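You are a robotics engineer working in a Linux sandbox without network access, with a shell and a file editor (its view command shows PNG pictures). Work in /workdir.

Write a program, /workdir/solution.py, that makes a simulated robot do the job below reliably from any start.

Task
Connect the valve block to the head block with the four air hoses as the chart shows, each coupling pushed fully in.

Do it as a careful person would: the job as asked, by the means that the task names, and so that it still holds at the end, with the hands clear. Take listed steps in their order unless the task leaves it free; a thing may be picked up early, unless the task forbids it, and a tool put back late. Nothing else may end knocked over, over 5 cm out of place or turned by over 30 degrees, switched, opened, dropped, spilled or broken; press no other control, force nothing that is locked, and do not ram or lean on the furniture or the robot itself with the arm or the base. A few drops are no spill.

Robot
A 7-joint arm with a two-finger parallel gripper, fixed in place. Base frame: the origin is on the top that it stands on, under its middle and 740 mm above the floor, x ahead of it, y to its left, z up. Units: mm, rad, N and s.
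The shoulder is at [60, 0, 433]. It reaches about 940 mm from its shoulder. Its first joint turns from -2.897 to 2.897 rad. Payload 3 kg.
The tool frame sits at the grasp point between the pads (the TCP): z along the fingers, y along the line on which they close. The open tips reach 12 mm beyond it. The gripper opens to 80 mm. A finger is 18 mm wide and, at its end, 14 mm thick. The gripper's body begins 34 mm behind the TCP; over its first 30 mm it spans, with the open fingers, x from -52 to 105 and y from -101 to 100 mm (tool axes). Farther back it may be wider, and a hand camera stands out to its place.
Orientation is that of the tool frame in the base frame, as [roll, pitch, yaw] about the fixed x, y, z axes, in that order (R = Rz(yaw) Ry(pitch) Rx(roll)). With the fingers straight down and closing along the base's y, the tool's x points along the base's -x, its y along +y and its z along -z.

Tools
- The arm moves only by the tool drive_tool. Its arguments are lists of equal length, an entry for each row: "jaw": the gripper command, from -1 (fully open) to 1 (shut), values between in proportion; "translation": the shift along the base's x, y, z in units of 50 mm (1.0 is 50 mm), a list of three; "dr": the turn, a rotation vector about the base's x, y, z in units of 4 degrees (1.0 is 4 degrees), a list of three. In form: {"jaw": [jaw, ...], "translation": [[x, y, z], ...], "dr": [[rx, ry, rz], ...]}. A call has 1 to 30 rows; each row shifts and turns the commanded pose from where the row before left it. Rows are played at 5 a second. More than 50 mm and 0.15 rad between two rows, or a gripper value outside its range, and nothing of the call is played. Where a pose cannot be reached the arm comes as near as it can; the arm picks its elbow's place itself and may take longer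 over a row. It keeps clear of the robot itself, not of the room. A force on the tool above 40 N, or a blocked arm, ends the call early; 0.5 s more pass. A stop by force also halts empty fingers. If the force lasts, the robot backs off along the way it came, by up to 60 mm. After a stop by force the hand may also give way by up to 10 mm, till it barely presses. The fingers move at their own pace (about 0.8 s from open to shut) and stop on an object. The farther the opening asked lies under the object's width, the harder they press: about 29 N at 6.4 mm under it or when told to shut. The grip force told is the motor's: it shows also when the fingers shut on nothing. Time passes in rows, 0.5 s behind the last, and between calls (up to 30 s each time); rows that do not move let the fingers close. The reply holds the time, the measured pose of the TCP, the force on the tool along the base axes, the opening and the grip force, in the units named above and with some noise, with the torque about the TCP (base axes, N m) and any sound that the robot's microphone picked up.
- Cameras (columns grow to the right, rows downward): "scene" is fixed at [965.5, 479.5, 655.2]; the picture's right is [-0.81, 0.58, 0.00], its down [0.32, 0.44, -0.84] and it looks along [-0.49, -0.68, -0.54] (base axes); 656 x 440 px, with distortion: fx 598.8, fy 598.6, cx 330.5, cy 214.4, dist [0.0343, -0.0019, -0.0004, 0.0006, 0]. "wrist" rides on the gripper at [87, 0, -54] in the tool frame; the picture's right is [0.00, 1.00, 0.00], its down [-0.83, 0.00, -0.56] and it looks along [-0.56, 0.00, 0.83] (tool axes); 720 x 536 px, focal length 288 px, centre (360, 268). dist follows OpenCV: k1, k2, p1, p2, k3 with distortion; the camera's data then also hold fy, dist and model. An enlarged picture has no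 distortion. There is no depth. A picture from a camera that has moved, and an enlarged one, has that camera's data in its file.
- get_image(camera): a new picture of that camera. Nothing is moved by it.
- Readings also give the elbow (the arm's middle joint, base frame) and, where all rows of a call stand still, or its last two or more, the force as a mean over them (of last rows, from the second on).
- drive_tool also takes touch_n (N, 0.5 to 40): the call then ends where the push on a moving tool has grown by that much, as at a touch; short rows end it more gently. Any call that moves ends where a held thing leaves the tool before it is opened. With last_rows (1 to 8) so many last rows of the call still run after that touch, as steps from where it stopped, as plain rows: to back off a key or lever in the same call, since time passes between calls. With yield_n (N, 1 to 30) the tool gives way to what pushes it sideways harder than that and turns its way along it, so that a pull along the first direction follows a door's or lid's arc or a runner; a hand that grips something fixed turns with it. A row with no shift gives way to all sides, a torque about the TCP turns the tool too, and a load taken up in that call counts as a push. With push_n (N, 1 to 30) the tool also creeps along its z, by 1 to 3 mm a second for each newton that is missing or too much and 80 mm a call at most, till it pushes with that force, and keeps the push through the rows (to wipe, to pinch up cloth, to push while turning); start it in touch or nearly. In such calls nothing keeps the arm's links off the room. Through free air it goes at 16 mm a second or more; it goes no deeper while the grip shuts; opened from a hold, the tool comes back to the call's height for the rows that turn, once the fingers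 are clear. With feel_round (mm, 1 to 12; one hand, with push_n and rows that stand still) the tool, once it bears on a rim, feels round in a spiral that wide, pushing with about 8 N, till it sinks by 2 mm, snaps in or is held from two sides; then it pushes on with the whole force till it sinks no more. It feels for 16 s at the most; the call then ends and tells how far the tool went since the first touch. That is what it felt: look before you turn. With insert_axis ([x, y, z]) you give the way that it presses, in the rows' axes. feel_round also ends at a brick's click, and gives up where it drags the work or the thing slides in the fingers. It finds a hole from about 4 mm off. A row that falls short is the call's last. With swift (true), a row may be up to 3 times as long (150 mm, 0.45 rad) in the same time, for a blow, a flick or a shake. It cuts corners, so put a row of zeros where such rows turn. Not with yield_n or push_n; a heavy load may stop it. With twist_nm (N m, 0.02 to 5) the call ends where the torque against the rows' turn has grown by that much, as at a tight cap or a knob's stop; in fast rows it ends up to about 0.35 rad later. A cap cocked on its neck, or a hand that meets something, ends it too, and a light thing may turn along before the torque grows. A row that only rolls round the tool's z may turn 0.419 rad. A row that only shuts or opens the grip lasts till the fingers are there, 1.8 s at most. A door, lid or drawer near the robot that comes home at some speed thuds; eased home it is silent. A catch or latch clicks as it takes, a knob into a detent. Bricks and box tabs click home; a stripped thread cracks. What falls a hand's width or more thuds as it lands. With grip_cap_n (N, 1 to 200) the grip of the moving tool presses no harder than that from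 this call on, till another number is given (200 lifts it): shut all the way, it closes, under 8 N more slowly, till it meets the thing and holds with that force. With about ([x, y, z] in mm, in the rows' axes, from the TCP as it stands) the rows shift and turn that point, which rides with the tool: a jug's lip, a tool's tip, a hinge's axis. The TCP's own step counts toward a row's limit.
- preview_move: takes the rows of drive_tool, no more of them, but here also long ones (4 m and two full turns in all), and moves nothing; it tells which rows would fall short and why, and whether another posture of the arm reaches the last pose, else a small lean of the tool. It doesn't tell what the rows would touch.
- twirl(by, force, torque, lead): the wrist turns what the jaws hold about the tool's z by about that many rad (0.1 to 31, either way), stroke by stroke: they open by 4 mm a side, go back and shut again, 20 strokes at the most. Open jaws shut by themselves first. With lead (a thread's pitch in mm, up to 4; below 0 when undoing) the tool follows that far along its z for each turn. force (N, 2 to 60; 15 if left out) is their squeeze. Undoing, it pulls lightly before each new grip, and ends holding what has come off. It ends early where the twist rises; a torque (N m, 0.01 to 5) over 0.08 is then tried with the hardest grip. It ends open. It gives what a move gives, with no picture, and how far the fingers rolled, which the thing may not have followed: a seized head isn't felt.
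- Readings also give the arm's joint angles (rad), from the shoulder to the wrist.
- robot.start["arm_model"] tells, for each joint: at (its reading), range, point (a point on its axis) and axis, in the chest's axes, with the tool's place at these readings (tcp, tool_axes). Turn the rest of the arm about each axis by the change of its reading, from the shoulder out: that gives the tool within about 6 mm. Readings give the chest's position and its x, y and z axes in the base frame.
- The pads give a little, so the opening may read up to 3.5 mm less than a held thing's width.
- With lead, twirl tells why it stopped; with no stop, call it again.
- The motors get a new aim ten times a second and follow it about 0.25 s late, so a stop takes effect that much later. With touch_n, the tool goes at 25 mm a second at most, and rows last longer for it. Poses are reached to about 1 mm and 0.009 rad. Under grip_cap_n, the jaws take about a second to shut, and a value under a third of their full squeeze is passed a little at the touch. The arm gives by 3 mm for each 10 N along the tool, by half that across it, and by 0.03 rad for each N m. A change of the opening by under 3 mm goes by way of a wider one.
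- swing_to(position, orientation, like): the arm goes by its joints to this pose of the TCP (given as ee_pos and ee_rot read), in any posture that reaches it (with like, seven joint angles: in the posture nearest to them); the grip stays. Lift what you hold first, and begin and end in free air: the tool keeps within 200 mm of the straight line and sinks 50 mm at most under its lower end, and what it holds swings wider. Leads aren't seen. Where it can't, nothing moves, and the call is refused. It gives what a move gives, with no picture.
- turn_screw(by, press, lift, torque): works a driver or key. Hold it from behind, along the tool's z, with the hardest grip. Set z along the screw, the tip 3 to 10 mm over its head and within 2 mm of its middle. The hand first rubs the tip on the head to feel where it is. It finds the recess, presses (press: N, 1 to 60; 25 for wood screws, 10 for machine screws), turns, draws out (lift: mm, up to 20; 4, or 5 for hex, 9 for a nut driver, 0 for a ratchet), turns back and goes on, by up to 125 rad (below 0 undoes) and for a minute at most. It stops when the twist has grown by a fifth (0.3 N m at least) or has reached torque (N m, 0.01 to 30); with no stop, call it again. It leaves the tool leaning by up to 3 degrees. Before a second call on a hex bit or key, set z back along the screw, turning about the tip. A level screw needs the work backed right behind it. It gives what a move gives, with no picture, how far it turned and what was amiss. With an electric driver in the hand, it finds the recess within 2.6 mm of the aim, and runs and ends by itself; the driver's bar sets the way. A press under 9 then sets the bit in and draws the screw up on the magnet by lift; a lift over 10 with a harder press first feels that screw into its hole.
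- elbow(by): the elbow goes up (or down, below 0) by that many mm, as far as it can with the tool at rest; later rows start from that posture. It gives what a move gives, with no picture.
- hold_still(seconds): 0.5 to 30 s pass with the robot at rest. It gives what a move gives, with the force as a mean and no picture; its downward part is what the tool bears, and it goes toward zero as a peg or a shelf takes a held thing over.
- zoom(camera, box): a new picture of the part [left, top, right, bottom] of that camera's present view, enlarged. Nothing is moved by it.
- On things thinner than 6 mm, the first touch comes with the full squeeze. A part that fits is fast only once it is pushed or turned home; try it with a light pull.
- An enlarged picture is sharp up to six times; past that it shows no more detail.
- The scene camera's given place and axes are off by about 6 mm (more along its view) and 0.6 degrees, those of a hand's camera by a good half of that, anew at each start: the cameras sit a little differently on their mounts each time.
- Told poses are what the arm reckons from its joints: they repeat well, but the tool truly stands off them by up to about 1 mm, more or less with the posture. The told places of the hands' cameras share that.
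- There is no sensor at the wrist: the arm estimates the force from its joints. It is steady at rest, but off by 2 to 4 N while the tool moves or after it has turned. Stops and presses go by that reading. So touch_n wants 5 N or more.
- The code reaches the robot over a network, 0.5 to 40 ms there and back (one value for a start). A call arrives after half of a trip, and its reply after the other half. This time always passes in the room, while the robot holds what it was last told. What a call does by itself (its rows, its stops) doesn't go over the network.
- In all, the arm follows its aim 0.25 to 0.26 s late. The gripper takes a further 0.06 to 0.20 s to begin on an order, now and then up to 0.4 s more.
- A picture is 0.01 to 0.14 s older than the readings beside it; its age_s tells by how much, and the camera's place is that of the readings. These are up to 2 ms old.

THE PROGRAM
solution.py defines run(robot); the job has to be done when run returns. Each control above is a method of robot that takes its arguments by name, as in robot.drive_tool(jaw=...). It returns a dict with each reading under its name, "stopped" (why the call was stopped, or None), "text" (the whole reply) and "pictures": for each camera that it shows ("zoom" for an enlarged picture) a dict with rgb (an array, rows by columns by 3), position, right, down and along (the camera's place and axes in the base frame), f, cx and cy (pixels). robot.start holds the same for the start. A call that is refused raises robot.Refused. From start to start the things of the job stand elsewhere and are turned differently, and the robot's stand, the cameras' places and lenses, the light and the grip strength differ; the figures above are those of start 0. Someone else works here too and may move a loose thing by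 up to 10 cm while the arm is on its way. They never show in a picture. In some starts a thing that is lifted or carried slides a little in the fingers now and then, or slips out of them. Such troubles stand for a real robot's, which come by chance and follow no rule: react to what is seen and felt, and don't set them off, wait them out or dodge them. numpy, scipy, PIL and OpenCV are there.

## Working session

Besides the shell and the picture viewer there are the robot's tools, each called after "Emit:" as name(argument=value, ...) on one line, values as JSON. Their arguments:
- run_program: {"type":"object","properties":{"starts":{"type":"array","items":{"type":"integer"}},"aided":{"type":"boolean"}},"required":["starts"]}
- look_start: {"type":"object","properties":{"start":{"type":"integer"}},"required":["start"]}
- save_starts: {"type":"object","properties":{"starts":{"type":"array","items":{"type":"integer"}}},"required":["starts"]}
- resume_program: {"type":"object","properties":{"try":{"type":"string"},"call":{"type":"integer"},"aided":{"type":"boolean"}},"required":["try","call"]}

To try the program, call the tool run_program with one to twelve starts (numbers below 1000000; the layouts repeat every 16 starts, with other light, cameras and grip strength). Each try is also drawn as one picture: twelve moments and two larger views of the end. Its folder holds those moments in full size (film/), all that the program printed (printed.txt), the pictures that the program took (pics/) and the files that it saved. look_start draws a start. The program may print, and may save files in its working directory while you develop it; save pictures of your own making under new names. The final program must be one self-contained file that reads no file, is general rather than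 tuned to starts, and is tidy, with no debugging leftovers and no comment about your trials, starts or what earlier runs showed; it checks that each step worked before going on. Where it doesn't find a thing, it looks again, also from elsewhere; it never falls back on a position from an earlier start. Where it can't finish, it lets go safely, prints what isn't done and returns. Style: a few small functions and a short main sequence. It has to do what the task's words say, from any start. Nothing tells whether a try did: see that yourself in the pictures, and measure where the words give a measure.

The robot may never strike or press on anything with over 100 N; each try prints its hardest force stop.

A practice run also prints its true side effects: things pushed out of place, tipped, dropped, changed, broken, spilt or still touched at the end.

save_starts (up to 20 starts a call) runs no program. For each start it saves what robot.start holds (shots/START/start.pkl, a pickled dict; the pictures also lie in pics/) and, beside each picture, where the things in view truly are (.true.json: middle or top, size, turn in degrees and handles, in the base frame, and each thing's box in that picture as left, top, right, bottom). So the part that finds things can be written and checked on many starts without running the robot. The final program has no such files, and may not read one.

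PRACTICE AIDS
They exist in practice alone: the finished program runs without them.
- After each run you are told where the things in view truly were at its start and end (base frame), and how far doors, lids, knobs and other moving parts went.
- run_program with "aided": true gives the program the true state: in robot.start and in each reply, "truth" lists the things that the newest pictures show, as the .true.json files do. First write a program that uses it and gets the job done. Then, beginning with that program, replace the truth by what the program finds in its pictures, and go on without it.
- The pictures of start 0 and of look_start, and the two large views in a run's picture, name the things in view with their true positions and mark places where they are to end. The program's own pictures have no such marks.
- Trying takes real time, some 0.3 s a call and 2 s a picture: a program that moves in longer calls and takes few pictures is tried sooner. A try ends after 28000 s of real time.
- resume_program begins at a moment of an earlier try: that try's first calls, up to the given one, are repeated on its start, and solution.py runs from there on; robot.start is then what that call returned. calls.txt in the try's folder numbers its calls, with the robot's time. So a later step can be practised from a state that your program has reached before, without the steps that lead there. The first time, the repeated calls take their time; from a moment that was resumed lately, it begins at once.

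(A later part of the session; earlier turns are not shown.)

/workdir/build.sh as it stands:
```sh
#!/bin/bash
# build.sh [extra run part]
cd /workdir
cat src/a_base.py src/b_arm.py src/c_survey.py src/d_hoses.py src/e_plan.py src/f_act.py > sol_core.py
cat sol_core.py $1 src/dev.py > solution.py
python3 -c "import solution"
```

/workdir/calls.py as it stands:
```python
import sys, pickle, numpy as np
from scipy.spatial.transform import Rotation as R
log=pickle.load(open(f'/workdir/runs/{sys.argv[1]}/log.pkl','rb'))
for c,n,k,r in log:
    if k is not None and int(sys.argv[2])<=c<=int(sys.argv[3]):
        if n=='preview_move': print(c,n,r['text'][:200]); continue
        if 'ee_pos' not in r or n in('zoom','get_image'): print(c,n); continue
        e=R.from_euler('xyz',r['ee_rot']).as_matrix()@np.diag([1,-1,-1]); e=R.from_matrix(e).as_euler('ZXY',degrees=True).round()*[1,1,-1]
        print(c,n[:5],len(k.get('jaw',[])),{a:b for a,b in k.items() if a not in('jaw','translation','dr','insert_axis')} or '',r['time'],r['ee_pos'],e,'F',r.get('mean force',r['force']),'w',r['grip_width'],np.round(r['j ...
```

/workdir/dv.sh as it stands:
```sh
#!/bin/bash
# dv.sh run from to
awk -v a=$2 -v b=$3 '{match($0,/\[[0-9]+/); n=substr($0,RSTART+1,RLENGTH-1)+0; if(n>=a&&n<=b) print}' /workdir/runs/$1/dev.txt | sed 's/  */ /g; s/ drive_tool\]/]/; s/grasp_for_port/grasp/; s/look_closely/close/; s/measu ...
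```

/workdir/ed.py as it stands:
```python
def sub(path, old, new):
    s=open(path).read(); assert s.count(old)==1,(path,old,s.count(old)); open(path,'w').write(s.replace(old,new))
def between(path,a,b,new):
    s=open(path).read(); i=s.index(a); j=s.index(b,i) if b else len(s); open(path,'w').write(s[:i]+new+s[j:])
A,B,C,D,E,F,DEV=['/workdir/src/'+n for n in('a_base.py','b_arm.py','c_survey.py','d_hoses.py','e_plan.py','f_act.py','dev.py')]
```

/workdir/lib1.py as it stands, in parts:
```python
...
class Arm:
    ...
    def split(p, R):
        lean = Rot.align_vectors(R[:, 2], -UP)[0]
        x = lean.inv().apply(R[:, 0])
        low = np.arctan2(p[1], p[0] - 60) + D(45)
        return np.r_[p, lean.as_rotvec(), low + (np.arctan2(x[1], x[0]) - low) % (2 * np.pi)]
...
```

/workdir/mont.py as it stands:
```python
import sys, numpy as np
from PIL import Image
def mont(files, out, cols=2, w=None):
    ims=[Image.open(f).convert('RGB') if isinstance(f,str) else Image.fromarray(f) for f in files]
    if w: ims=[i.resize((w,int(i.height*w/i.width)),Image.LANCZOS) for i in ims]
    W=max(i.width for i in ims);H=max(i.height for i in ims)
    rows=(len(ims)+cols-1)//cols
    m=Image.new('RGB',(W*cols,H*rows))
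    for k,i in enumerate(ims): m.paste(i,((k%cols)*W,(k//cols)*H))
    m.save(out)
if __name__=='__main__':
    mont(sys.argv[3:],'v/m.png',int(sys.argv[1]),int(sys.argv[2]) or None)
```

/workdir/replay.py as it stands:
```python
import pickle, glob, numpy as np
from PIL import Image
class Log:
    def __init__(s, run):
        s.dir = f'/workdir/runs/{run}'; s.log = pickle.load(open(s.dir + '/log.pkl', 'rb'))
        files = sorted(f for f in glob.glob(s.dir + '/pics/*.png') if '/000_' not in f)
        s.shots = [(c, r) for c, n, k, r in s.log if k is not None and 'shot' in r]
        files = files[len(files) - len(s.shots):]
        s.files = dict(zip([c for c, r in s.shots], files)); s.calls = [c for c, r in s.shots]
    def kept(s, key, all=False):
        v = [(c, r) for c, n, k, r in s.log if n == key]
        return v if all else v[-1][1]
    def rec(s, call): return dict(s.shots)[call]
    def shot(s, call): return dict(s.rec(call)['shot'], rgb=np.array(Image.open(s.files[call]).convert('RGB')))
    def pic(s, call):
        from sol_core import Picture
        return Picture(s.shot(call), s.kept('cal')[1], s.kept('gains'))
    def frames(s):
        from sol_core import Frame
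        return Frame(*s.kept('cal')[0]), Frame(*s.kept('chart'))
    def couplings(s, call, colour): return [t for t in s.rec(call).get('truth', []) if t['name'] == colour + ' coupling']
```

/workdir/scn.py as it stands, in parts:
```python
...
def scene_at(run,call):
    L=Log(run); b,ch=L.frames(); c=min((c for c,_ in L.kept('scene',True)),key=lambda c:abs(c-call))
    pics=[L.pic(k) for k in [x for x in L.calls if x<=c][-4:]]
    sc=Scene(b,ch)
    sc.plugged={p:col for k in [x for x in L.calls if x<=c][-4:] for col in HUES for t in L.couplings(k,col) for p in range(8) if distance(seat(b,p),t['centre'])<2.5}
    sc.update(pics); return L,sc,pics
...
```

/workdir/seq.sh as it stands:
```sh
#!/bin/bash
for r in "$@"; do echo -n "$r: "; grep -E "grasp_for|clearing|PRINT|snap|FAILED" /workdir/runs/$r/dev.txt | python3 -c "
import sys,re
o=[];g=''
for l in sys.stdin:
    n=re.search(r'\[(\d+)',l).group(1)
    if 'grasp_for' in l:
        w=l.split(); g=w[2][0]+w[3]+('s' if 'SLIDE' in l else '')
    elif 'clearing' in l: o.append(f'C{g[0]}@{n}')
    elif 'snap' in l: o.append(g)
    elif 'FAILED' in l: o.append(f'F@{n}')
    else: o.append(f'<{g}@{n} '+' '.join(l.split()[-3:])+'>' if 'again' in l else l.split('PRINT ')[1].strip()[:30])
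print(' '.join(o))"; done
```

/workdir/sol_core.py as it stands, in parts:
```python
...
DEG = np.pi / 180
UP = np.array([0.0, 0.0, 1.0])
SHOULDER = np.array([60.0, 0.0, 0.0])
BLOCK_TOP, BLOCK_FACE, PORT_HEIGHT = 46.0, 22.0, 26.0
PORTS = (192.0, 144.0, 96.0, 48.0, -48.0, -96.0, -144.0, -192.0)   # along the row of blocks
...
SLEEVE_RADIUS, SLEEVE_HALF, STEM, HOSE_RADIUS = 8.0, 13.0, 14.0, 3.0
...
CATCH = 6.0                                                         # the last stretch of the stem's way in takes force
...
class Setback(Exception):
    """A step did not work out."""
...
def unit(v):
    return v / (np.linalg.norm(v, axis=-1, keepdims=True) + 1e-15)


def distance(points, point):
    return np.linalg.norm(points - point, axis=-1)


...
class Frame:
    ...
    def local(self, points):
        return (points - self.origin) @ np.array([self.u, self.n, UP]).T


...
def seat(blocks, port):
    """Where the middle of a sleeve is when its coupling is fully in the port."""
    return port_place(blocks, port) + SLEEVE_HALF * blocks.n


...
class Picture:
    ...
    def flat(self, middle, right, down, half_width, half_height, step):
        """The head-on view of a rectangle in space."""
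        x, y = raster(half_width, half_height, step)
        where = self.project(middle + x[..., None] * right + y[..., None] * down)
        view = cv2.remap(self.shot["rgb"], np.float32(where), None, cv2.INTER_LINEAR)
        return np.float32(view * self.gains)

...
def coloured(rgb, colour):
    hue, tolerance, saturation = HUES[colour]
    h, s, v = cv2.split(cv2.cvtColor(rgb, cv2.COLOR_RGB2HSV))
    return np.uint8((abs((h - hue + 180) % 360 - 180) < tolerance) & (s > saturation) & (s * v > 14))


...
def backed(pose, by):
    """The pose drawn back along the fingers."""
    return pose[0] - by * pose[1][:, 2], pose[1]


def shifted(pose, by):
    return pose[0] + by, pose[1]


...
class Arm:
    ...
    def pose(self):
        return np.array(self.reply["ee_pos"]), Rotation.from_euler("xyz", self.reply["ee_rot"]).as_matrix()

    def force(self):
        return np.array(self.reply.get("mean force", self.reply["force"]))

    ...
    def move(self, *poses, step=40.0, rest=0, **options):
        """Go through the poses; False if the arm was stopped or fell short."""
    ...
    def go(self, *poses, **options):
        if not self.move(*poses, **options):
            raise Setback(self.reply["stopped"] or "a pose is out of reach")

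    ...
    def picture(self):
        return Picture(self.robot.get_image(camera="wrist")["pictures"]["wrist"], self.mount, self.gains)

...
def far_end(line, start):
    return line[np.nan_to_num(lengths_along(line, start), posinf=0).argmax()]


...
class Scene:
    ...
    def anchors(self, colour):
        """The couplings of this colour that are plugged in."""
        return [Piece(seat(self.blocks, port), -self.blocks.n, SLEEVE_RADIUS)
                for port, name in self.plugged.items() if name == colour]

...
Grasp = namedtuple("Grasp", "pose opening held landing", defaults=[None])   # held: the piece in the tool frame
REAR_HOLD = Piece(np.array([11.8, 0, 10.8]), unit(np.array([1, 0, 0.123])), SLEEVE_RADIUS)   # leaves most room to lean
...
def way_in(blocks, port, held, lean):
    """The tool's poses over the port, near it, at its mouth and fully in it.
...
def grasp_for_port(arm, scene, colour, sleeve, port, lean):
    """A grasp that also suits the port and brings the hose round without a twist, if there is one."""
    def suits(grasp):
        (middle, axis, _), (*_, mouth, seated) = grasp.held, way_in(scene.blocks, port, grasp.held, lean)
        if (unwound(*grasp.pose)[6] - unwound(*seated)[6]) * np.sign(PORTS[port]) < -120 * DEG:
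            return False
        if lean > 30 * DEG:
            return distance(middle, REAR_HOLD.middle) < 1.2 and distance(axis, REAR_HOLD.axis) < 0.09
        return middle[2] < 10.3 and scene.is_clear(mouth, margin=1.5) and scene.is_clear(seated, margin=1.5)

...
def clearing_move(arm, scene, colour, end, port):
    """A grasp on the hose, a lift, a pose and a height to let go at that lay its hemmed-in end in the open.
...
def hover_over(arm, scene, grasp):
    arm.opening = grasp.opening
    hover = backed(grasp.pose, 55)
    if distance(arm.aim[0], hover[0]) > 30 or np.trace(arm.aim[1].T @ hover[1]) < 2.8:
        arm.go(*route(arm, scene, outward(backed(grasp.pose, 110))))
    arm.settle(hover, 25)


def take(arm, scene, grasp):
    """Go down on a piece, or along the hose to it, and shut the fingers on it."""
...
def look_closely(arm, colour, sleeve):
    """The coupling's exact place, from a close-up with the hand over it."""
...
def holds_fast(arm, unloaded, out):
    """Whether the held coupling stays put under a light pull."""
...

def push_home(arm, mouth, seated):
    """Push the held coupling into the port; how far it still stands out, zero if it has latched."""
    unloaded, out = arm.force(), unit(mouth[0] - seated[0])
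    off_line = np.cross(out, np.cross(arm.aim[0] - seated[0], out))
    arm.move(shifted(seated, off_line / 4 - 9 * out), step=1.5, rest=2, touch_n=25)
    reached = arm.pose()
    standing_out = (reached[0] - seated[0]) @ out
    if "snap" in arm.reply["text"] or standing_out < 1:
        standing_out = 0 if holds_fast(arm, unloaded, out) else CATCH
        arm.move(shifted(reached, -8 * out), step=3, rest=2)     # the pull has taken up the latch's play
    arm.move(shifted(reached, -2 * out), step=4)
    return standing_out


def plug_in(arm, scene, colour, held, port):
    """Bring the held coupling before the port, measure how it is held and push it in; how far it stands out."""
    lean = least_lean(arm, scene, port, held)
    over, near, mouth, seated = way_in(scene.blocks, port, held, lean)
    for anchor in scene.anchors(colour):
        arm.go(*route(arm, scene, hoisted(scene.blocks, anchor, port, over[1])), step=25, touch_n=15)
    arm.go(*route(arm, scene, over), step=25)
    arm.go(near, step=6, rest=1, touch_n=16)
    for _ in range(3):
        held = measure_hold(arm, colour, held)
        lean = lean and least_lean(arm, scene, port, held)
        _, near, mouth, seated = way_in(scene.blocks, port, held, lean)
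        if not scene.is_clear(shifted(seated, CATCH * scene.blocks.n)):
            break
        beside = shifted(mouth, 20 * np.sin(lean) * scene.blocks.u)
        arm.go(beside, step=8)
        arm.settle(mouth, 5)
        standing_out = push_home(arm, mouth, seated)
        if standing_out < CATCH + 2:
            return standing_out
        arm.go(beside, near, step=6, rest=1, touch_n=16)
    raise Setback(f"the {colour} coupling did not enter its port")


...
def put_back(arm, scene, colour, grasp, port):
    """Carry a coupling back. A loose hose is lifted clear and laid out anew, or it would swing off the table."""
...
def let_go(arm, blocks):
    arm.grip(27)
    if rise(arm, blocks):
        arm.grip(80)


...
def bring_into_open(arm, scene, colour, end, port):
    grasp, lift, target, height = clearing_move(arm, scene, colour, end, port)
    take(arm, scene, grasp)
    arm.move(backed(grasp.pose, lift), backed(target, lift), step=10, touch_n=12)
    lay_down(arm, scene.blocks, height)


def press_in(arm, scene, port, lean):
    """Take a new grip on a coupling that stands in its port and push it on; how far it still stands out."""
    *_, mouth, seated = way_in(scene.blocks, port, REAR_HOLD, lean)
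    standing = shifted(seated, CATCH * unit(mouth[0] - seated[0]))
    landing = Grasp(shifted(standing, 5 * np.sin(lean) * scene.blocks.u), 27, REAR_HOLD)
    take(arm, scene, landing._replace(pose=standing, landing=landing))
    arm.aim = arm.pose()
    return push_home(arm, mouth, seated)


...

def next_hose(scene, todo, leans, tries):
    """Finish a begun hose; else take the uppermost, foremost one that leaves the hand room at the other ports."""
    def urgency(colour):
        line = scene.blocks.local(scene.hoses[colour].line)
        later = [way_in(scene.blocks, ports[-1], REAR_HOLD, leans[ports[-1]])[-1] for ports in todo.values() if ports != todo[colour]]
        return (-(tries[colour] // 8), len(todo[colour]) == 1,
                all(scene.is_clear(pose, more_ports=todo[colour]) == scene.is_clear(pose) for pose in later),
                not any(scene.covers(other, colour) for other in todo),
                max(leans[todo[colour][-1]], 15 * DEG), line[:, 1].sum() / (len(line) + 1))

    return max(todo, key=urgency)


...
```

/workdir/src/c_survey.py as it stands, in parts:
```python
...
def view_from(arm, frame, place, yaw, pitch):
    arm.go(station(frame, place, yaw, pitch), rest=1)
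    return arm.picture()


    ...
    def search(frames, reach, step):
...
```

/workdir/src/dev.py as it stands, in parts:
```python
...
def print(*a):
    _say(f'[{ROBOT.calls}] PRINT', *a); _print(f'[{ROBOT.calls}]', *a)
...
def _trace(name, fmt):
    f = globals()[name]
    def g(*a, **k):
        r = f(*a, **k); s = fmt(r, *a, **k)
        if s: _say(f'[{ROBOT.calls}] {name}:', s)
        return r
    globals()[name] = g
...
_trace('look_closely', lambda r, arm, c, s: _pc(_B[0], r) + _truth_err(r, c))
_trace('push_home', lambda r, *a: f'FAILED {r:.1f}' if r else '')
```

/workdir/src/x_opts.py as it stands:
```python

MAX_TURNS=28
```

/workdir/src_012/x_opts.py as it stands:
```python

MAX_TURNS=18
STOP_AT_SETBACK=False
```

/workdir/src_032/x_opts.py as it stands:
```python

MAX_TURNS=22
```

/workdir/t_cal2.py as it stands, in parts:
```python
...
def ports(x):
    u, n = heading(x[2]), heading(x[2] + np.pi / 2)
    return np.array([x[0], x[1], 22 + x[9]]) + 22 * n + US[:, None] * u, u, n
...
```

```bash
cd /workdir && python3 push.py 034_start56 034_start54 034_start77| grep -E "p1|p0|p7"; python3 calls.py 034_start56 365 381 | cut -c1-150;  ./dv.sh 034_start56 350 391 150; python3 calls.py 034_start54 356 372 | cut -c1-150;  ./dv.sh 034_start54 340 391 150
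```

```text
start56 124 p0 snap   | 0.0 F17 | 0.1 F-3 | 0.1 F-7 | 0.0 F14 | 0.0 F4  => 33.6
start56 160 p7 snap T | 0.0 F-0 | 0.1 F-5 | 1.1 F-11 | -0.1 F20 | 0.0 F3  => 33.8
start56 297 p1 ----   | 0.0 F19 | 0.0 F-3 | -0.0 F-7 | -0.2 F15 | -0.1 F3  => 38.6
start54 102 p0 snap   | 0.0 F18 | 0.1 F-2 | 0.1 F-7 | 0.1 F14 | 0.1 F5  => 33.7
start54 258 p1 ----   | 0.0 F14 | 0.0 F-6 | -0.2 F11 | -0.1 F1  => 39.6
start54 324 p7 snap   | 0.0 F16 | 0.0 F-7 | -2.7 F16 | -2.6 F-3  => 33.2
start77 95 p7 ---- T | 0.0 F-3 | 0.1 F-11 | -3.3 F22 | -3.4 F-3  => 33.8
start77 235 p0 snap   | 0.0 F17 | 0.0 F-5 | 0.1 F-8 | 0.0 F14 | 0.0 F1  => 33.1
start77 412 p1 snap   | 0.0 F18 | 0.0 F-6 | -0.0 F14 | -0.0 F3  => 33.1
365 drive 16 {'touch_n': 15} 604.0 [514.3, 9.3, 266.5] [-45.  -0.  30.] F [-1.7, -2.3, 0.2] w 14.8 
366 preview_move every row is in reach
367 drive 14  607.3 [528.0, -8.9, 90.2] [-90.  -0.  30.] F [-1.8, -0.3, 1.8] w 14.8 
368 drive 10 {'touch_n': 16} 610.0 [528.6, -8.6, 42.4] [-90.   0.  30.] F [-1.2, -1.0, 0.4] w 14.8 
369 zoom
370 drive 3  612.8 [529.0, -28.6, 30.3] [-90.   0.  31.] F [-0.4, 0.8, -1.1] w 14.8 
371 drive 2  613.7 [528.9, -28.4, 30.2] [-90.   0.  31.] F [-0.61, 0.36, -1.05] w 14.8 
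372 drive 2  614.6 [528.0, -28.8, 29.0] [-90.   0.  31.] F [-0.4, 0.1, -1.0] w 14.8 
373 drive 20 {'touch_n': 25} 619.1 [528.1, -45.7, 29.4] [-90.   0.  30.] F [-1.38, 16.63, 1.4] w 14.8 
374 drive 6  620.8 [528.2, -45.7, 29.3] [-90.   0.  30.] F [-0.16, -3.49, 0.23] w 14.8 
375 drive 4  622.1 [528.2, -45.6, 29.3] [-90.   0.  31.] F [1.31, -7.47, 0.04] w 14.8 
376 drive 6  623.8 [528.0, -45.7, 29.6] [-90.   0.  30.] F [1.67, 13.83, -2.17] w 14.8 
377 drive 2  624.8 [528.1, -45.7, 29.5] [-90.   0.  30.] F [1.0, 3.4, -1.0] w 14.8 
378 drive 1  626.2 [528.0, -47.3, 29.5] [-90.   0.  30.] F [0.38, 0.55, -0.64] w 26.8 
379 drive 2 {'touch_n': 15} 629.5 [527.4, -11.3, 89.2] [-90.   0.  30.] F [0.8, -1.9, -0.2] w 26.8 
380 drive 1  630.8 [527.4, -11.3, 89.1] [-90.   0.  30.] F [0.6, -1.83, -0.22] w 79.8 
381 drive 4  632.1 [527.5, -11.2, 170.2] [-90.   0.  30.] F [0.6, -0.2, -0.7] w 79.8 
[350] over: r | y | g 144,-94,14 h297 p-24 | b chart [35. -226.]
[351] grasp: green 3 [3.3 4.8] 24.0 open 27
[357] close: 141,-91,16 h297 p-30 err [-0.1 -0.3 0.7] 15 tilt 59
[358] grasp: green 3 [2.8 5.1] 29.9 open 27
[369] hold: [3.7 5.6] 30.8 truth [4.7 0.6 6.7] tilt 90
 [373] heard: snap
[391] over: r | y | g | b chart [35. -226.]
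[391] PRINT All four hoses are connected.
356 preview_move every row is in reach
357 drive 18 {'touch_n': 15} 585.6 [417.3, 8.4, 264.8] [-45.   0.   0.] F [2.2, -1.6, 0.9] w 15.0 
358 preview_move every row is in reach
359 drive 14  588.9 [575.5, -8.4, 89.3] [-90.   0.   0.] F [1.6, -2.2, 2.8] w 15.0 
360 drive 9 {'touch_n': 16} 591.5 [575.6, -8.7, 42.8] [-90.   0.  -0.] F [1.4, 1.1, -1.9] w 15.0 
361 zoom
362 drive 3  594.2 [575.6, -28.8, 29.7] [-90.   0.  -0.] F [1.5, 1.2, -0.2] w 15.0 
363 drive 2  595.1 [575.6, -28.6, 30.0] [-90.   0.  -0.] F [1.16, 1.1, -0.45] w 15.0 
364 drive 2  596.1 [575.3, -28.7, 31.2] [-90.  -0.  -1.] F [1.7, 0.3, -2.4] w 15.0 
365 drive 20 {'touch_n': 25} 600.6 [575.4, -46.2, 31.2] [-89.  -0.  -1.] F [-2.21, 18.23, 0.49] w 15.0 
366 drive 6  602.3 [575.6, -46.1, 31.1] [-90.  -0.  -1.] F [-1.07, -2.92, -1.01] w 15.0 
367 drive 4  603.6 [575.4, -46.0, 31.0] [-90.  -0.  -1.] F [-0.51, -6.9, -1.68] w 15.0 
368 drive 6  605.3 [575.2, -46.1, 31.2] [-89.  -0.  -1.] F [-3.41, 15.64, 0.76] w 15.0 
369 drive 2  606.2 [575.3, -46.1, 31.2] [-89.  -0.  -1.] F [-2.7, 5.6, -0.2] w 15.0 
370 drive 1  608.1 [575.4, -46.1, 31.1] [-89.  -0.  -1.] F [-1.72, 0.71, -0.84] w 27.0 
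371 drive 2 {'touch_n': 15} 611.0 [575.4, -47.8, 89.8] [-89.  -0.  -1.] F [-0.1, 0.4, 0.6] w 27.0 
372 drive 1  612.3 [575.3, -47.8, 89.7] [-89.  -0.  -1.] F [-0.21, 0.41, 0.83] w 79.4 
[341] over: r | y 112,-145,8 h318 p0 | g | b chart [13. -234.]
[342] grasp: yellow 2 [5. 6.1] 0.0 open 27
[347] close: 112,-145,8 h316 p-0 err [-1.4 -0.2 0.4] 0 tilt 90
[348] grasp: yellow 2 [5. 5.8] 0.1 open 27
[361] hold: [5.9 5. ] -0.5 truth [7.3 -0.4 4.8] tilt 90
 [365] heard: snap
[382] over: r | y | g | b chart [12. -236.]
[382] PRINT All four hoses are connected.
```

```bash
cd /workdir && python3 calls.py 034_start56 292 302 | cut -c1-150;  ./dv.sh 034_start56 275 302 150; python3 calls.py 034_start54 253 262 | cut -c1-150;  ./dv.sh 034_start54 235 262 150; python3 calls.py 034_start54 319 328 | cut -c1-150;  ./dv.sh 034_start54 300 330 150;python3 calls.py 034_start77 90 99 | cut -c1-150;  ./dv.sh 034_start77 70 100 150
```

```text
292 drive 14  487.5 [624.0, -9.4, 90.2] [90.  0. -1.] F [0.0, 0.4, 3.1] w 14.6 
293 drive 9 {'touch_n': 16} 489.9 [624.0, -9.5, 47.8] [90.  0. -1.] F [0.3, -0.5, 1.3] w 14.6 
294 zoom
295 drive 3  492.6 [624.1, -25.6, 39.0] [90.  0.  6.] F [0.8, 1.0, -0.5] w 14.6 
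296 drive 2  493.5 [624.1, -26.0, 39.4] [90.  0.  6.] F [0.93, 0.7, -0.21] w 14.6 
297 drive 20 {'touch_n': 25} 498.0 [623.9, -41.6, 38.7] [90.  0.  6.] F [0.37, 19.61, -1.19] w 14.6 
298 drive 6  499.8 [623.9, -41.6, 38.5] [90. -0.  6.] F [2.16, -2.51, -3.48] w 14.6 
299 drive 4  501.1 [624.0, -41.6, 38.5] [90. -0.  6.] F [0.39, -6.5, -2.95] w 14.6 
300 drive 6  502.8 [623.7, -41.8, 38.8] [91.  0.  7.] F [-0.67, 15.51, -0.8] w 14.6 
301 drive 2  503.7 [623.8, -41.7, 38.7] [90. -0.  6.] F [0.7, 3.4, -2.9] w 14.6 
302 drive 1  505.2 [623.9, -41.6, 38.5] [90. -0.  6.] F [-0.26, 1.07, 0.1] w 27.6 
[276] over: r | y | g -86,-122,8 h168 p0, 335,-196,9 h357 p4 | b 144,-169,9 h321 p-4 chart [35. -226.]
[277] grasp: blue 1 [-11.7 10.2] 175.8 open 34
[282] close: 143,-166,10 h323 p-1 err [-0.2 1.3 1.7] -0 tilt 90
[283] grasp: blue 1 [-4.6 9.4] 178.9 open 34
[294] hold: [-10.4 12. ] -174.0 truth [-8.3 -0. 10. ] tilt 93
253 drive 9 {'touch_n': 16} 414.9 [624.1, -8.7, 47.1] [90.  0. -0.] F [-1.2, 1.5, -0.1] w 14.7 
254 zoom
255 drive 2  417.4 [624.5, -20.3, 41.2] [90.  0.  4.] F [-1.1, 2.7, 0.7] w 14.7 
256 drive 2  418.3 [624.6, -20.6, 41.5] [90.  0.  4.] F [-1.11, 2.34, 0.66] w 14.7 
257 drive 2  419.2 [623.4, -21.3, 41.5] [90.  0.  4.] F [0.0, 2.4, 0.6] w 14.7 
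258 drive 20 {'touch_n': 25} 423.7 [623.5, -37.3, 41.3] [90. -0.  4.] F [-0.1, 16.73, 0.92] w 14.7 
259 drive 6  425.5 [623.5, -37.3, 41.1] [90. -0.  4.] F [0.82, -3.47, -0.06] w 14.7 
260 drive 6  427.2 [623.5, -37.5, 41.3] [91. -0.  4.] F [-1.8, 13.9, 2.34] w 14.7 
261 drive 2  428.1 [623.6, -37.4, 41.1] [90. -0.  4.] F [-0.2, 3.6, 0.8] w 14.7 
262 drive 1  429.0 [623.4, -38.9, 42.1] [90. -0.  4.] F [-0.9, 1.15, 0.97] w 26.7 
[235] over: r | y 345,-184,9 h357 p4, -153,-196,9 h180 p4 | g | b 143,-188,10 h312 p0 chart [13. -236.]
[236] grasp: blue 1 [-12.4 9.3] 180.0 open 34
[242] close: 142,-186,12 h310 p-0 err [0.1 1.7 2.2] 1 tilt 91
[243] grasp: blue 1 [-4.7 9.3] 179.9 open 34
[254] hold: [-14.7 14.9] -176.4 truth [-11.3 -0. 12.1] tilt 88
319 zoom
320 preview_move every row is in reach
321 drive 4  525.1 [294.2, -29.4, 32.6] [-90. -12.   7.] F [0.1, 3.1, -0.6] w 14.8 
322 drive 2  526.1 [289.7, -29.5, 32.3] [-90. -12.   7.] F [0.4, 2.0, -0.4] w 14.8 
323 drive 2  527.0 [288.7, -30.2, 31.9] [-90. -12.   7.] F [0.3, 2.5, -0.6] w 14.8 
324 drive 19 {'touch_n': 25} 531.3 [289.1, -50.3, 32.8] [-90. -12.   6.] F [-1.83, 18.74, 0.5] w 14.8 
325 drive 5  532.8 [289.2, -50.3, 32.8] [-90. -12.   6.] F [-1.0, -4.92, -0.55] w 14.8 
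326 drive 6  534.5 [289.3, -53.0, 33.3] [-90. -12.   6.] F [-1.77, 18.81, 0.11] w 14.8 
327 drive 2  535.4 [289.4, -52.9, 33.2] [-90. -12.   6.] F [-0.9, -0.3, -0.4] w 14.8 
328 drive 1  536.5 [289.4, -53.0, 33.1] [-90. -12.   6.] F [-0.73, -0.71, -0.34] w 26.9 
[302] over: r | y 335,-117,8 h9 p-0, -165,-132,9 h180 p4 | g | b chart [12. -236.]
[303] grasp: yellow 7 [4.4 6.8] 3.0 open 27
[309] close: -163,-132,9 h183 p-0 err [-0.7 0.6 1. ] 0 tilt 90
[310] grasp: yellow 7 [4.2 6.7] 7.0 open 27
[315] least_lean: 7 12
[319] hold: [3.9 7. ] 6.8 truth [5.1 -0.1 7.2] tilt 90
[320] least_lean: 7 12
 [324] heard: snap
90 preview_move would fall short: row 3 (row 3: the arm would meet the robot's body; short by 24.0 mm and 0.0 rad; no clear posture reaches the last p
91 drive 5  78.2 [210.5, -22.0, 37.8] [-90. -41.  -0.] F [0.5, 0.3, 0.0] w 14.8 
92 drive 4  79.3 [202.5, -21.7, 37.7] [-90. -41.  -0.] F [0.1, -0.4, -0.5] w 14.8 
93 drive 2  80.1 [202.6, -21.7, 37.7] [-90. -41.  -0.] F [0.1, -0.3, -0.5] w 14.8 
94 drive 2  80.8 [202.6, -21.7, 37.7] [-90. -41.  -0.] F [0.2, -0.2, -0.5] w 14.8 
95 drive 19 {'touch_n': 25} 84.3 [197.5, -36.9, 36.3] [-90. -41.   0.] F [-1.5, -3.4, -1.9] w 14.8 
96 drive 4  85.7 [197.6, -36.8, 36.2] [-90. -41.   0.] F [-3.71, -10.75, -4.04] w 14.8 
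97 drive 6  87.4 [196.9, -40.2, 36.0] [-89. -41.  -0.] F [-3.17, 21.36, 0.22] w 14.8 
98 drive 2  88.4 [196.9, -40.3, 35.8] [-90. -41.   0.] F [-5.5, -2.7, -0.9] w 14.8 
99 drive 1  89.9 [196.9, -40.2, 35.8] [-90. -41.   1.] F [-0.1, 0.97, -0.08] w 26.6 
[75] least_lean: 7 41
[79] hold: [13.4 12.1] 6.5 truth [15.7 0.3 11.9] tilt 87
[90] least_lean: 7 41
 [92] REACH: row 3 (row 3: the arm would meet the robot's body; short by 4.0 mm and 0.0 rad)
 [93] REACH: row 1 (row 1: the arm would meet the robot's body; short by 5.0 mm and 0.0 rad)
 [94] REACH: row 1 (row 1: the arm would meet the robot's body; short by 5.0 mm and 0.0 rad)
 [95] stopped in row 15: touch
 [97] heard: snap
```

```bash
cd /workdir && cat > holds.py <<'EOF'
import glob,re,sys,collections
import numpy as np
S=collections.defaultdict(list)
for d in sorted(glob.glob('runs/*/dev.txt')):
    run=d.split('/')[1]
    if run<sys.argv[1]: continue
    L=open(d).read().split('\n')
    for i,l in enumerate(L):
        if 'grasp_for' in l and 'none' not in l:
            m=re.search(r'(\w+) (\d) \[(.*?)\] (\S+) open (\d+)',l); g=(m[1][0]+m[2],*map(float,m[3].split()),float(m[4]),int(m[5]))
        if 'measure_hold' in l and 'truth' in l:
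            m=re.search(r'hold: \[(.*?)\] (\S+) truth \[(.*?)\] tilt (\d+)',l); h=np.array(m[1].split(),float); a=float(m[2]); t=np.array(m[3].split(),float)
            e=h+np.array([np.cos(np.radians(a)),np.sin(np.radians(a))])-t[::2]; flip=abs(a)>90
            S[flip].append(e); snap=any('snap' in x for x in L[i+1:i+7])
            if flip or abs(e[1])>1.6 or not snap: print(run,l[:5],g,'hold',h,a,'err',e.round(1),t[1],'snap' if snap else 'NO')
for k,v in S.items(): print(k,len(v),np.mean(v,0).round(2),np.std(v,0).round(2))
EOF
python3 holds.py 029
```

```text
Traceback (most recent call last):
  File "/workdir/holds.py", line 12, in <module>
    m=re.search(r'hold: \[(.*?)\] (\S+) truth \[(.*?)\] tilt (\d+)',l); h=np.array(m[1].split(),float); a=float(m[2]); t=np.array(m[3].split(),float)
                                                                                   ~^^^
TypeError: 'NoneType' object is not subscriptable
```

```bash
cd /workdir && cat > t_seat.py <<'EOF'
from sol_core import *
import glob,sys
from replay import Log
def sleeve_end(picture, blocks, port, colour):
    view = picture.flat(seat(blocks, port)+5*blocks.n+4*UP, blocks.u, blocks.n, 12, 25, 0.25)
    wide = coloured(view, colour).sum(axis=1) * 0.25 > 10
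    r=np.nonzero(wide)[0]
    return (r[[0,-1]]*0.25-20+[13,-13]) if len(r) else [np.nan]*2
np.set_printoptions(linewidth=200,suppress=True)
A=[]
for d in sorted(glob.glob('runs/*/log.pkl')):
    run=d.split('/')[1]
    if run<sys.argv[1] or run=='033_start56': continue
    L=Log(run); b=L.frames()[0]; P=[L.pic(c) for c in L.calls[-4:]]
    E=np.array([[sleeve_end(p,b,port,col) for port,col in enumerate('red blue yellow green blue green red yellow'.split())] for p in P])
    A.append(E); print(run,np.nanmedian(E[...,1],axis=0).round(1),E[:2,:,0].mean(0).round(1))
EOF
python3 t_seat.py 033
```

```text
033_start48 [ 1.4 -0.4  1.4  0.9 -0.2  1.   1.1 10. ] [0.1 0.6 0.4 0.4 0.4 0.2 0.  0.4]
033_start49 [ 0.6 -0.4  0.8  0.5 -0.4  0.8  0.5  1.8] [0.2 0.6 1.  1.  1.  1.  0.8 1.2]
033_start50 [1.5 0.  1.1 1.2 1.2 1.6 1.6 3.2] [1.  0.8 1.5 0.6 0.6 0.4 0.4 1. ]
033_start51 [ 0.8 -0.4  1.4  0.8  0.   1.   0.8  3.1] [0.5 1.1 1.  0.9 1.  1.  0.5 0.9]
033_start52 [ 0.4 -0.2  1.9  0.4  0.   0.9  0.9  2.4] [-0.4 -0.1  0.1 -0.5 -0.2 -0.1 -1.  -0.2]
033_start53 [1.8 0.6 0.9 0.9 0.2 1.2 1.  2.8] [1.1 1.2 1.6 1.2 1.1 1.  1.  1.4]
033_start55 [1.9 0.5 1.2 1.8 0.8 1.8 1.5 3.4] [0.9 1.5 1.4 1.1 1.2 1.2 0.9 1.4]
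033_start57 [ 2.4  1.4  0.9  1.4  1.2  1.5  2.  17. ] [2.6 2.9 2.9 2.5 2.5 2.5 2.4 2.8]
033_start59 [ 1.1 -0.1  0.9  0.8  0.   0.8  0.5  1.4] [2.1 2.4 2.6 2.4 2.1 2.2 1.9 2.4]
033_start61 [ 0.5 -0.9 -0.5  0.1 -0.8  0.5  0.2  2.4] [0.9 1.  1.5 1.2 0.8 0.9 0.6 1.1]
033_start62 [ 0.8 -0.4  1.4  0.5  0.   0.8  0.8  2.1] [-0.1  0.4  0.9  0.6  0.6  0.5  0.1  0.9]
034_start54 [1.9 6.8 1.5 1.8 1.2 2.  1.1 3. ] [ 0.   6.6  0.5  0.2  0.8  0.5 -0.5  0. ]
034_start56 [1.2 4.8 0.9 1.2 0.5 1.2 0.9 2.9] [1.4 5.1 1.9 1.5 1.4 1.4 1.1 1.9]
034_start58 [1.6 0.4 0.4 1.5 0.8 1.8 1.8 3.5] [0.1 0.9 1.1 1.1 0.8 0.8 0.2 0.8]
034_start60 [ 2.   1.2  1.   2.   1.6  2.5  2.  10.2] [1.4 1.6 2.1 1.6 1.9 1.6 1.5 2.2]
034_start63 [ 2.1  0.9  1.1  1.6  1.8  2.6  2.6 10.9] [1.8 1.8 2.4 1.9 1.8 1.9 1.9 2.4]
034_start67 [ 1.8  1.   1.6  1.8  1.   1.8  1.6 10.1] [0.5 0.8 1.6 0.9 0.6 0.9 0.5 1.5]
034_start68 [0.4 0.2 0.1 0.5 0.2 1.  1.1 2.9] [1.1 1.2 1.6 1.2 0.8 1.  0.8 1.2]
034_start72 [ 0.4 -0.8  0.   0.1 -0.2  0.8  0.5  2. ] [1.2 1.2 2.  1.8 1.8 1.8 1.6 2.1]
034_start74 [ 0.6 -0.5  1.   0.6 -0.5  0.8  0.2  1.9] [1.6 1.9 2.  1.8 2.  2.  1.5 1.9]
034_start77 [ 1.   0.2  0.2  0.6 -0.2  1.2  0.6  2.8] [1.9 1.2 2.2 1.2 1.2 1.  1.2 1.8]
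034_start78 [ 0.6 -0.1  0.4  0.5 -0.5  0.2  0.4  1.5] [-0.1  0.4  0.6  0.4  0.2  0.  -0.5 -0.1]
034_start79 [1.4 0.5 1.1 1.  0.2 0.9 0.9 2.8] [0.6 1.4 1.2 1.  0.8 0.9 0.1 0.8]
```

```bash
cd /workdir && sed -i 's/(\\S+) truth/(\\S+) .*?truth/' holds.py && python3 holds.py 029; grep -c snap runs/03[34]*/dev.txt | cut -d: -f2 | tr '\n' ' '
```

```text
030_start13 [76]  ('y7', 11.1, 10.7, 7.1, 34) hold [13.  11.5] 7.9 err [-0.1  0.4] -0.0 NO
031_start27 [152] ('r6', -14.6, 5.2, -162.6, 28) hold [-20.4   9.1] 176.6 err [-3.7  4.1] -1.7 NO
031_start33 [60]  ('y7', -3.0, 10.0, 169.8, 34) hold [-4.7 11.8] 169.4 err [-0.2  0.7] 0.1 snap
031_start34 [283] ('g3', 2.5, 8.5, 18.0, 27) hold [2.4 7.8] 19.1 err [-0.2 -1.8] -1.0 snap
032_start42 [380] ('b1', -11.1, 8.0, 169.2, 34) hold [-12.8   8.2] 176.0 err [ 1.5 -0.9] 0.5 snap
032_start45 [75]  ('y7', 11.8, 10.8, 7.0, 27) hold [11.2 11.1] 7.3 err [ 0.6 -0.7] 0.7 NO
033_start49 [59]  ('y7', -3.1, 10.0, 170.1, 34) hold [-2.2 11.2] 169.6 err [0.3 0.1] -0.2 snap
033_start52 [55]  ('b4', 1.3, 7.7, 171.7, 34) hold [1.5 7.2] 171.0 err [0.3 0.1] 0.7 snap
034_start54 [254] ('b1', -4.7, 9.3, 179.9, 34) hold [-14.7  14.9] -176.4 err [-4.4  2.7] -0.0 NO
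034_start56 [294] ('b1', -4.6, 9.4, 178.9, 34) hold [-10.4  12. ] -174.0 err [-3.1  1.9] -0.0 snap
False 345 [-0.1  -0.12] [0.69 0.45]
True 7 [-1.32  1.23] [2.17 1.62]
8 8 8 8 8 8 8 0 8 8 8 8 7 7 8 8 8 8 8 8 8 8 8 8 
```

```bash
cd /workdir && cat scn.py top.py; python3 top.py 3 500 034_start54 234 034_start56 275 032_start42 361
```

```text
import sys
from sol_core import *
from replay import Log
from mont import mont
def scene_at(run,call):
    L=Log(run); b,ch=L.frames(); c=min((c for c,_ in L.kept('scene',True)),key=lambda c:abs(c-call))
    pics=[L.pic(k) for k in [x for x in L.calls if x<=c][-4:]]
    sc=Scene(b,ch)
    sc.plugged={p:col for k in [x for x in L.calls if x<=c][-4:] for col in HUES for t in L.couplings(k,col) for p in range(8) if distance(seat(b,p),t['centre'])<2.5}
    sc.update(pics); return L,sc,pics
COL=dict(red=(255,120,120),blue=(0,255,255),green=(150,255,150),yellow=(255,255,200))
if __name__=='__main__':
    ims=[]
    for a in sys.argv[3:]:
        run,call,u,n,h=a.split(':'); L,sc,pics=scene_at(run,int(call)); b=sc.blocks; u,n,h=float(u),float(n),float(h); st=2*h/500
        im=pics[2].flat(b.at(u,n,5),-b.u,b.n,h,h*.7,st); im=np.uint8((im*(75/np.median(im))).clip(0,255)).copy()
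        px=lambda p:(int(250-(b.local(p)[0]-u)/st),int(175+(b.local(p)[1]-n)/st))
        for c,H in sc.hoses.items():
            for p in H.line: cv2.circle(im,px(p),1,COL[c],-1)
            for s in H.sleeves: cv2.arrowedLine(im,px(s.middle),px(s.middle+27*s.axis),(255,255,255),1)
        ims.append(im)
    mont(ims,'v/m.png',int(sys.argv[1]),int(sys.argv[2]))
import sys
from sol_core import *
from replay import Log
from mont import mont
ims=[]
for a in sys.argv[3:]:
    if 'start' in a: L=Log(a); b=L.frames()[0]; sc=[c for c,_ in L.kept('scene',True)]; name=a[9:]; continue
    for c in (sc if a=='all' else [min(sc,key=lambda c:abs(c-int(a)))]):
        k=[x for x in L.calls if x<=c][-4]; w=int(sys.argv[2])
        im=L.pic(k).flat(b.at(40,-30,20),-b.u,b.n,370,250,740/w); im=np.uint8((im*(75/np.median(im))).clip(0,255)).copy()
        cv2.putText(im,f'{name}:{c}',(4,14),0,.5,(255,255,255),1); ims.append(im)
mont(ims,'v/m.png',int(sys.argv[1]))
```

View /workdir/v/m.png

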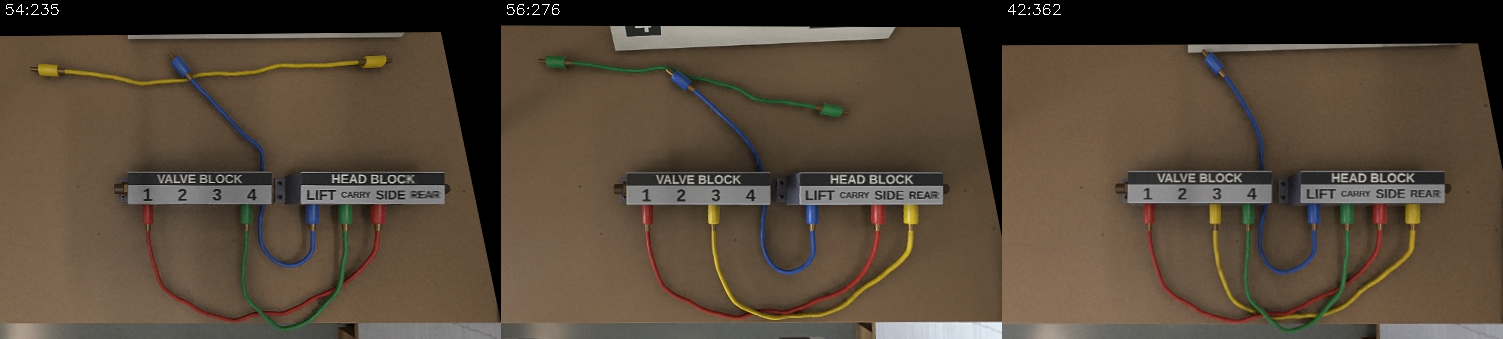

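```bash
cd /workdir && python3 - <<'EOF'
from ed import *
sub(E,"""        if lean > 30 * DEG:
            return distance""","""        if axis[0] < 0 and (scene.anchors(colour) or middle[0] < -8):     # it would work loose, or be hidden
            return False
        if lean > 30 * DEG:
            return distance""")
EOF
./build.sh src/x_opts.py; cat > t_alt.py <<'EOF'
import sys
from scn import *
class A:
    def reaches(s,*p): return True
for a in sys.argv[1:]:
    run,call,col,port=a.split(':'); port=int(port); L,sc,P=scene_at(run,int(call)); b=sc.blocks
    s=min(sc.hoses[col].sleeves,key=lambda s:-np.sign(PORTS[port])*s.middle@b.u)
    g=grasp_for_port(A(),sc,col,s,port,0); print(a,b.local(s.middle).round(),g and (g.held.middle.round(1),g.held.axis.round(2),g.opening,bool(g.landing)),end=' ')
    try:
        g,lift,t,h=clearing_move(A(),sc,col,s.middle,port); print('clear',b.local(g.pose[0]).round(),lift,b.local(t[0]).round(),h)
    except Setback as e: print(e)
EOF
python3 t_alt.py 034_start54:235:blue:1 034_start56:276:blue:1 032_start42:362:blue:1 031_start27:135:red:6; ./seq.sh 034_start63 034_start79; python3 top.py 4 380 034_start63 42 140 165 200 235 275 300 340 034_start79 155 180 207 347 373 405 440 470
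```

```text
034_start54:235:blue:1 [ 143. -188.   10.] (array([12.2,  0. ,  6.9]), array([ 0.99, -0.  ,  0.12]), 27, True) clear [ 103. -146.   13.] 50.0 [ 84. -75.  13.] 46.0
034_start56:276:blue:1 [ 144. -169.    9.] (array([2.2, 0. , 8.5]), array([ 0.93, -0.  ,  0.37]), 27, True) clear [ 106. -137.   13.] 50.0 [109. -91.  13.] 46.0
032_start42:362:blue:1 [  96. -195.    8.] None clear [  65. -156.   13.] 50.0 [ 60. -90.  13.] 46.0
031_start27:135:red:6 [-185.  -88.    9.] (array([5.2, 0. , 5.1]), array([ 1.  , -0.  , -0.07]), 27, True) clear [-135.  -82.   13.] 50.0 [-70. -79.  13.] 16
034_start63: Cy@47 <y7@52 its way down> Cy@67 y7s <y2s@151 not get hold> y2 <r6@221 the measured one> <r6@235 the red hose> <r6@248 the red hose> <r6@261 the red hose> r0 Cr@312 r6 g5 g3 b4 b1 All four hoses are connected.
034_start79: Cy@45 <y7@50 its way down> Cy@65 Cy@88 y7 <y2s@166 not get hold> <y2s@194 its way down> y2 b4 b1 Cr@327 <r6@347 the red hose> <r6@360 the red hose> g5 <g3@425 the measured one> g3 Cr@479 r0 Cr@545 r6 All four hoses are connected.
```

View /workdir/v/m.png

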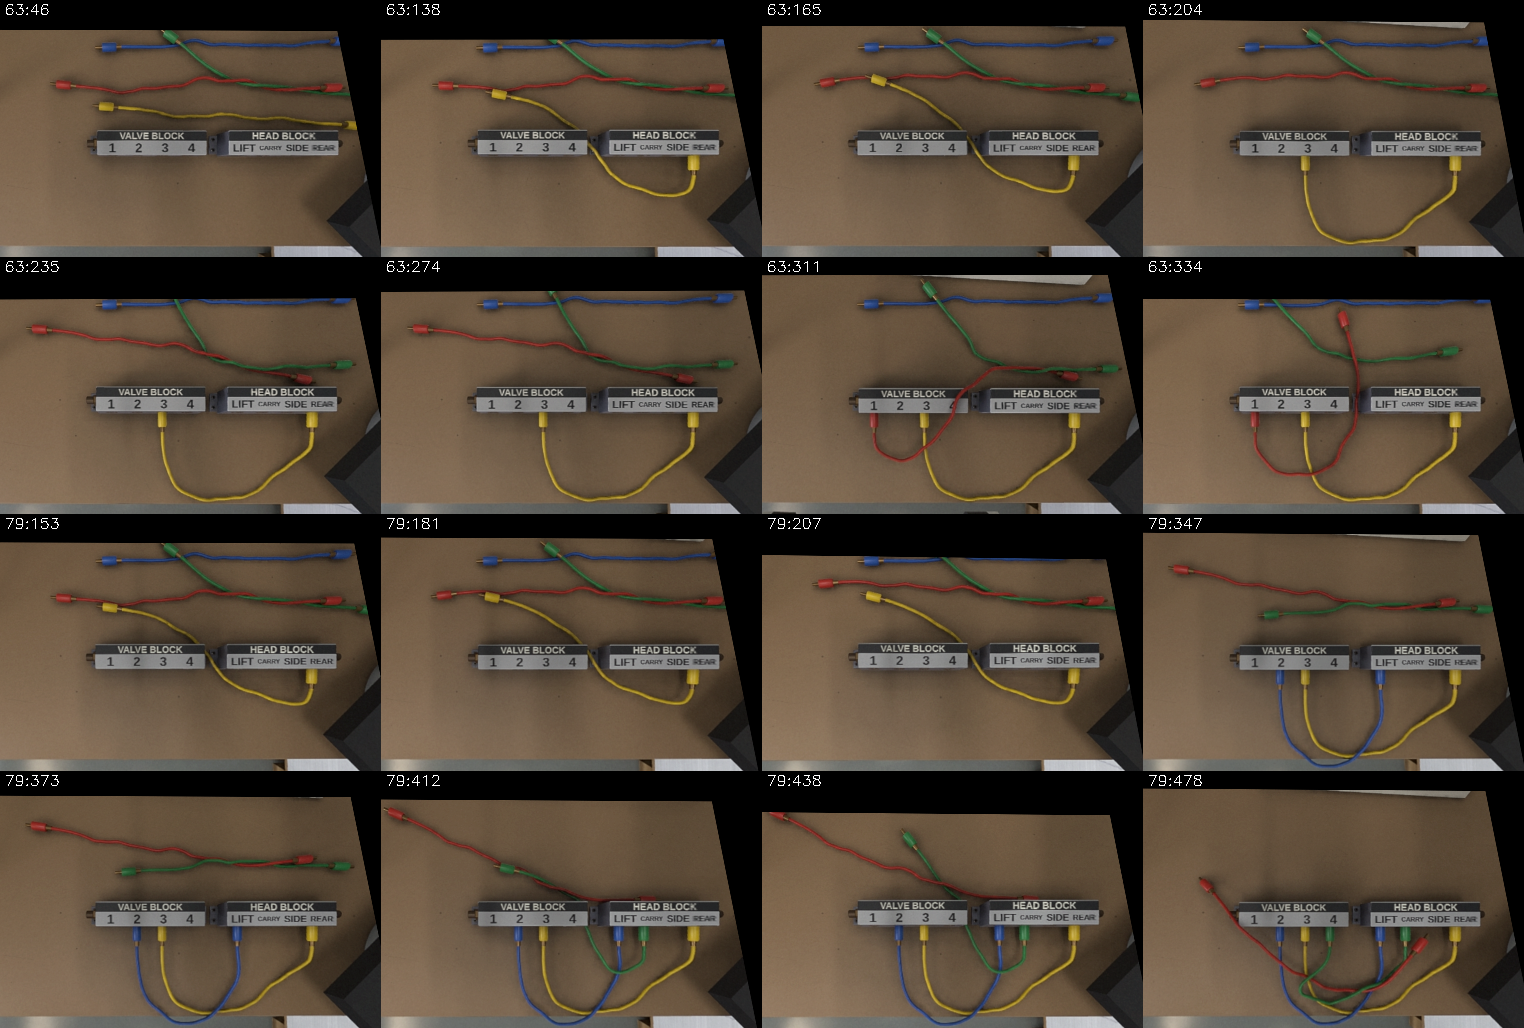

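```bash
cd /workdir && python3 - <<'EOF'
from ed import *
between(F,'def push_home','def plug_in','''def push_home(arm, mouth, seated):
    """Push the held coupling into the port, try it with a pull and push again; whether it is in the port."""
    unloaded, out = arm.force(), unit(mouth[0] - seated[0])
    off_line = np.cross(out, np.cross(arm.aim[0] - seated[0], out))
    blocked = not arm.move(shifted(seated, off_line / 4 - 9 * out), step=1.5, rest=2, touch_n=25)
    reached, snapped = arm.pose(), "snap" in arm.reply["text"]
    if (reached[0] - seated[0]) @ out > CATCH + 2 or not (holds_fast(arm, unloaded, out) or snapped or blocked):
        return False
    arm.move(shifted(reached, -8 * out), step=3, rest=2)
    arm.move(shifted(arm.pose(), -2 * out), step=4)
    return True


''')
sub(F,'measure how it is held and push it in; how far it stands out."""','measure how it is held and push it in."""')
sub(F,"""        standing_out = push_home(arm, mouth, seated)
        if standing_out < CATCH + 2:
            return standing_out
""","""        if push_home(arm, mouth, seated):
            return
""")
between(F,'def press_in','def next_hose','''def gap_at(arm, blocks, colour, port):
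    """How far a coupling stands out of this port, as seen from above; infinite if there is none."""
    picture, middle = view_from(arm, blocks, (PORTS[port] / 2 + 50, 125, 150), 270, 0), seat(blocks, port)
    side = unit(np.cross(picture.eye - middle, blocks.n))
    skin = coloured(picture.flat(middle + 8 * blocks.n, side, blocks.n, 11, SLEEVE_HALF + 12, 0.5), colour)
    fits = np.convolve(skin.mean(axis=1), np.ones(52) / 52, "valid")
    return fits.argmax() / 2 - 4 if fits.max() > 0.3 else np.inf


def press_in(arm, scene, port, lean, gap):
    """Take a new grip on a coupling that stands out of its port by this gap, and push it on."""
    *_, mouth, seated = way_in(scene.blocks, port, REAR_HOLD, lean)
    standing = shifted(seated, gap * unit(mouth[0] - seated[0]))
    landing = Grasp(shifted(standing, 5 * np.sin(lean) * scene.blocks.u), 27, REAR_HOLD)
    take(arm, scene, landing._replace(pose=standing, landing=landing))
    arm.aim = arm.pose()
    push_home(arm, mouth, seated)
    let_go(arm, scene.blocks)


def make_fast(arm, scene, colour, port, lean):
    """See that the coupling in this port is fully in, and press it in if it is not."""
    for _ in range(3):
        gap = gap_at(arm, scene.blocks, colour, port)
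        if gap < 2.7:
            scene.plugged[port] = colour
            return
        if gap > STEM:
            break
        press_in(arm, scene, port, lean, gap)
    raise Setback(f"the {colour} coupling is not fully in its port")


def connect(arm, scene, colour, ports, leans, tries):
    """Plug a loose coupling of this hose into one of the ports, or first move it to where the hand can take it."""
    hose, blocks = scene.hoses[colour], scene.blocks
    if not len(hose.line):
        raise Setback(f"the {colour} hose is not in sight")
    if not hose.sleeves:
        start = next((anchor.middle for anchor in scene.anchors(colour)), SHOULDER)
        return bring_into_open(arm, scene, colour, far_end(hose.line, start), ports[0])
    sleeves = sorted(hose.sleeves, key=lambda sleeve: (sleeve.middle[2] < BLOCK_TOP, sleeve.middle @ blocks.u))
    sleeve = sleeves[tries // 4 % len(sleeves)]
    port = max(ports, key=lambda port: PORTS[port] * blocks.local(sleeve.middle + 200 * sleeve.axis)[0])
    if distance(sleeve.middle, seat(blocks, port) + 3 * blocks.n) > 10:
        grasp = grasp_for_port(arm, scene, colour, sleeve, port, leans[port])
        if grasp:
            hover_over(arm, scene, grasp)
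            sleeve = look_closely(arm, colour, sleeve)
            grasp = grasp_for_port(arm, scene, colour, sleeve, port, leans[port])
        if not grasp:
            return bring_into_open(arm, scene, colour, sleeve.middle, port)
        take(arm, scene, grasp)
        try:
            arm.go(backed(grasp.pose, 55), step=15)
            plug_in(arm, scene, colour, grasp.held, port)
        except Setback:
            put_back(arm, scene, colour, grasp, port)
            raise
        let_go(arm, blocks)
    return make_fast(arm, scene, colour, port, leans[port])


''')
sub(DEV,"_trace('push_home', lambda r, *a: f'FAILED {r:.1f}' if r else '')","_trace('push_home', lambda r, *a: '' if r else 'FAILED')\n_trace('gap_at', lambda r, a, b, c, p: f'{c[0]}{p} {r}' + (' FAILED' if r > 2.7 else ''))")
EOF
./build.sh src/x_opts.py
```

```text
(no output)
```

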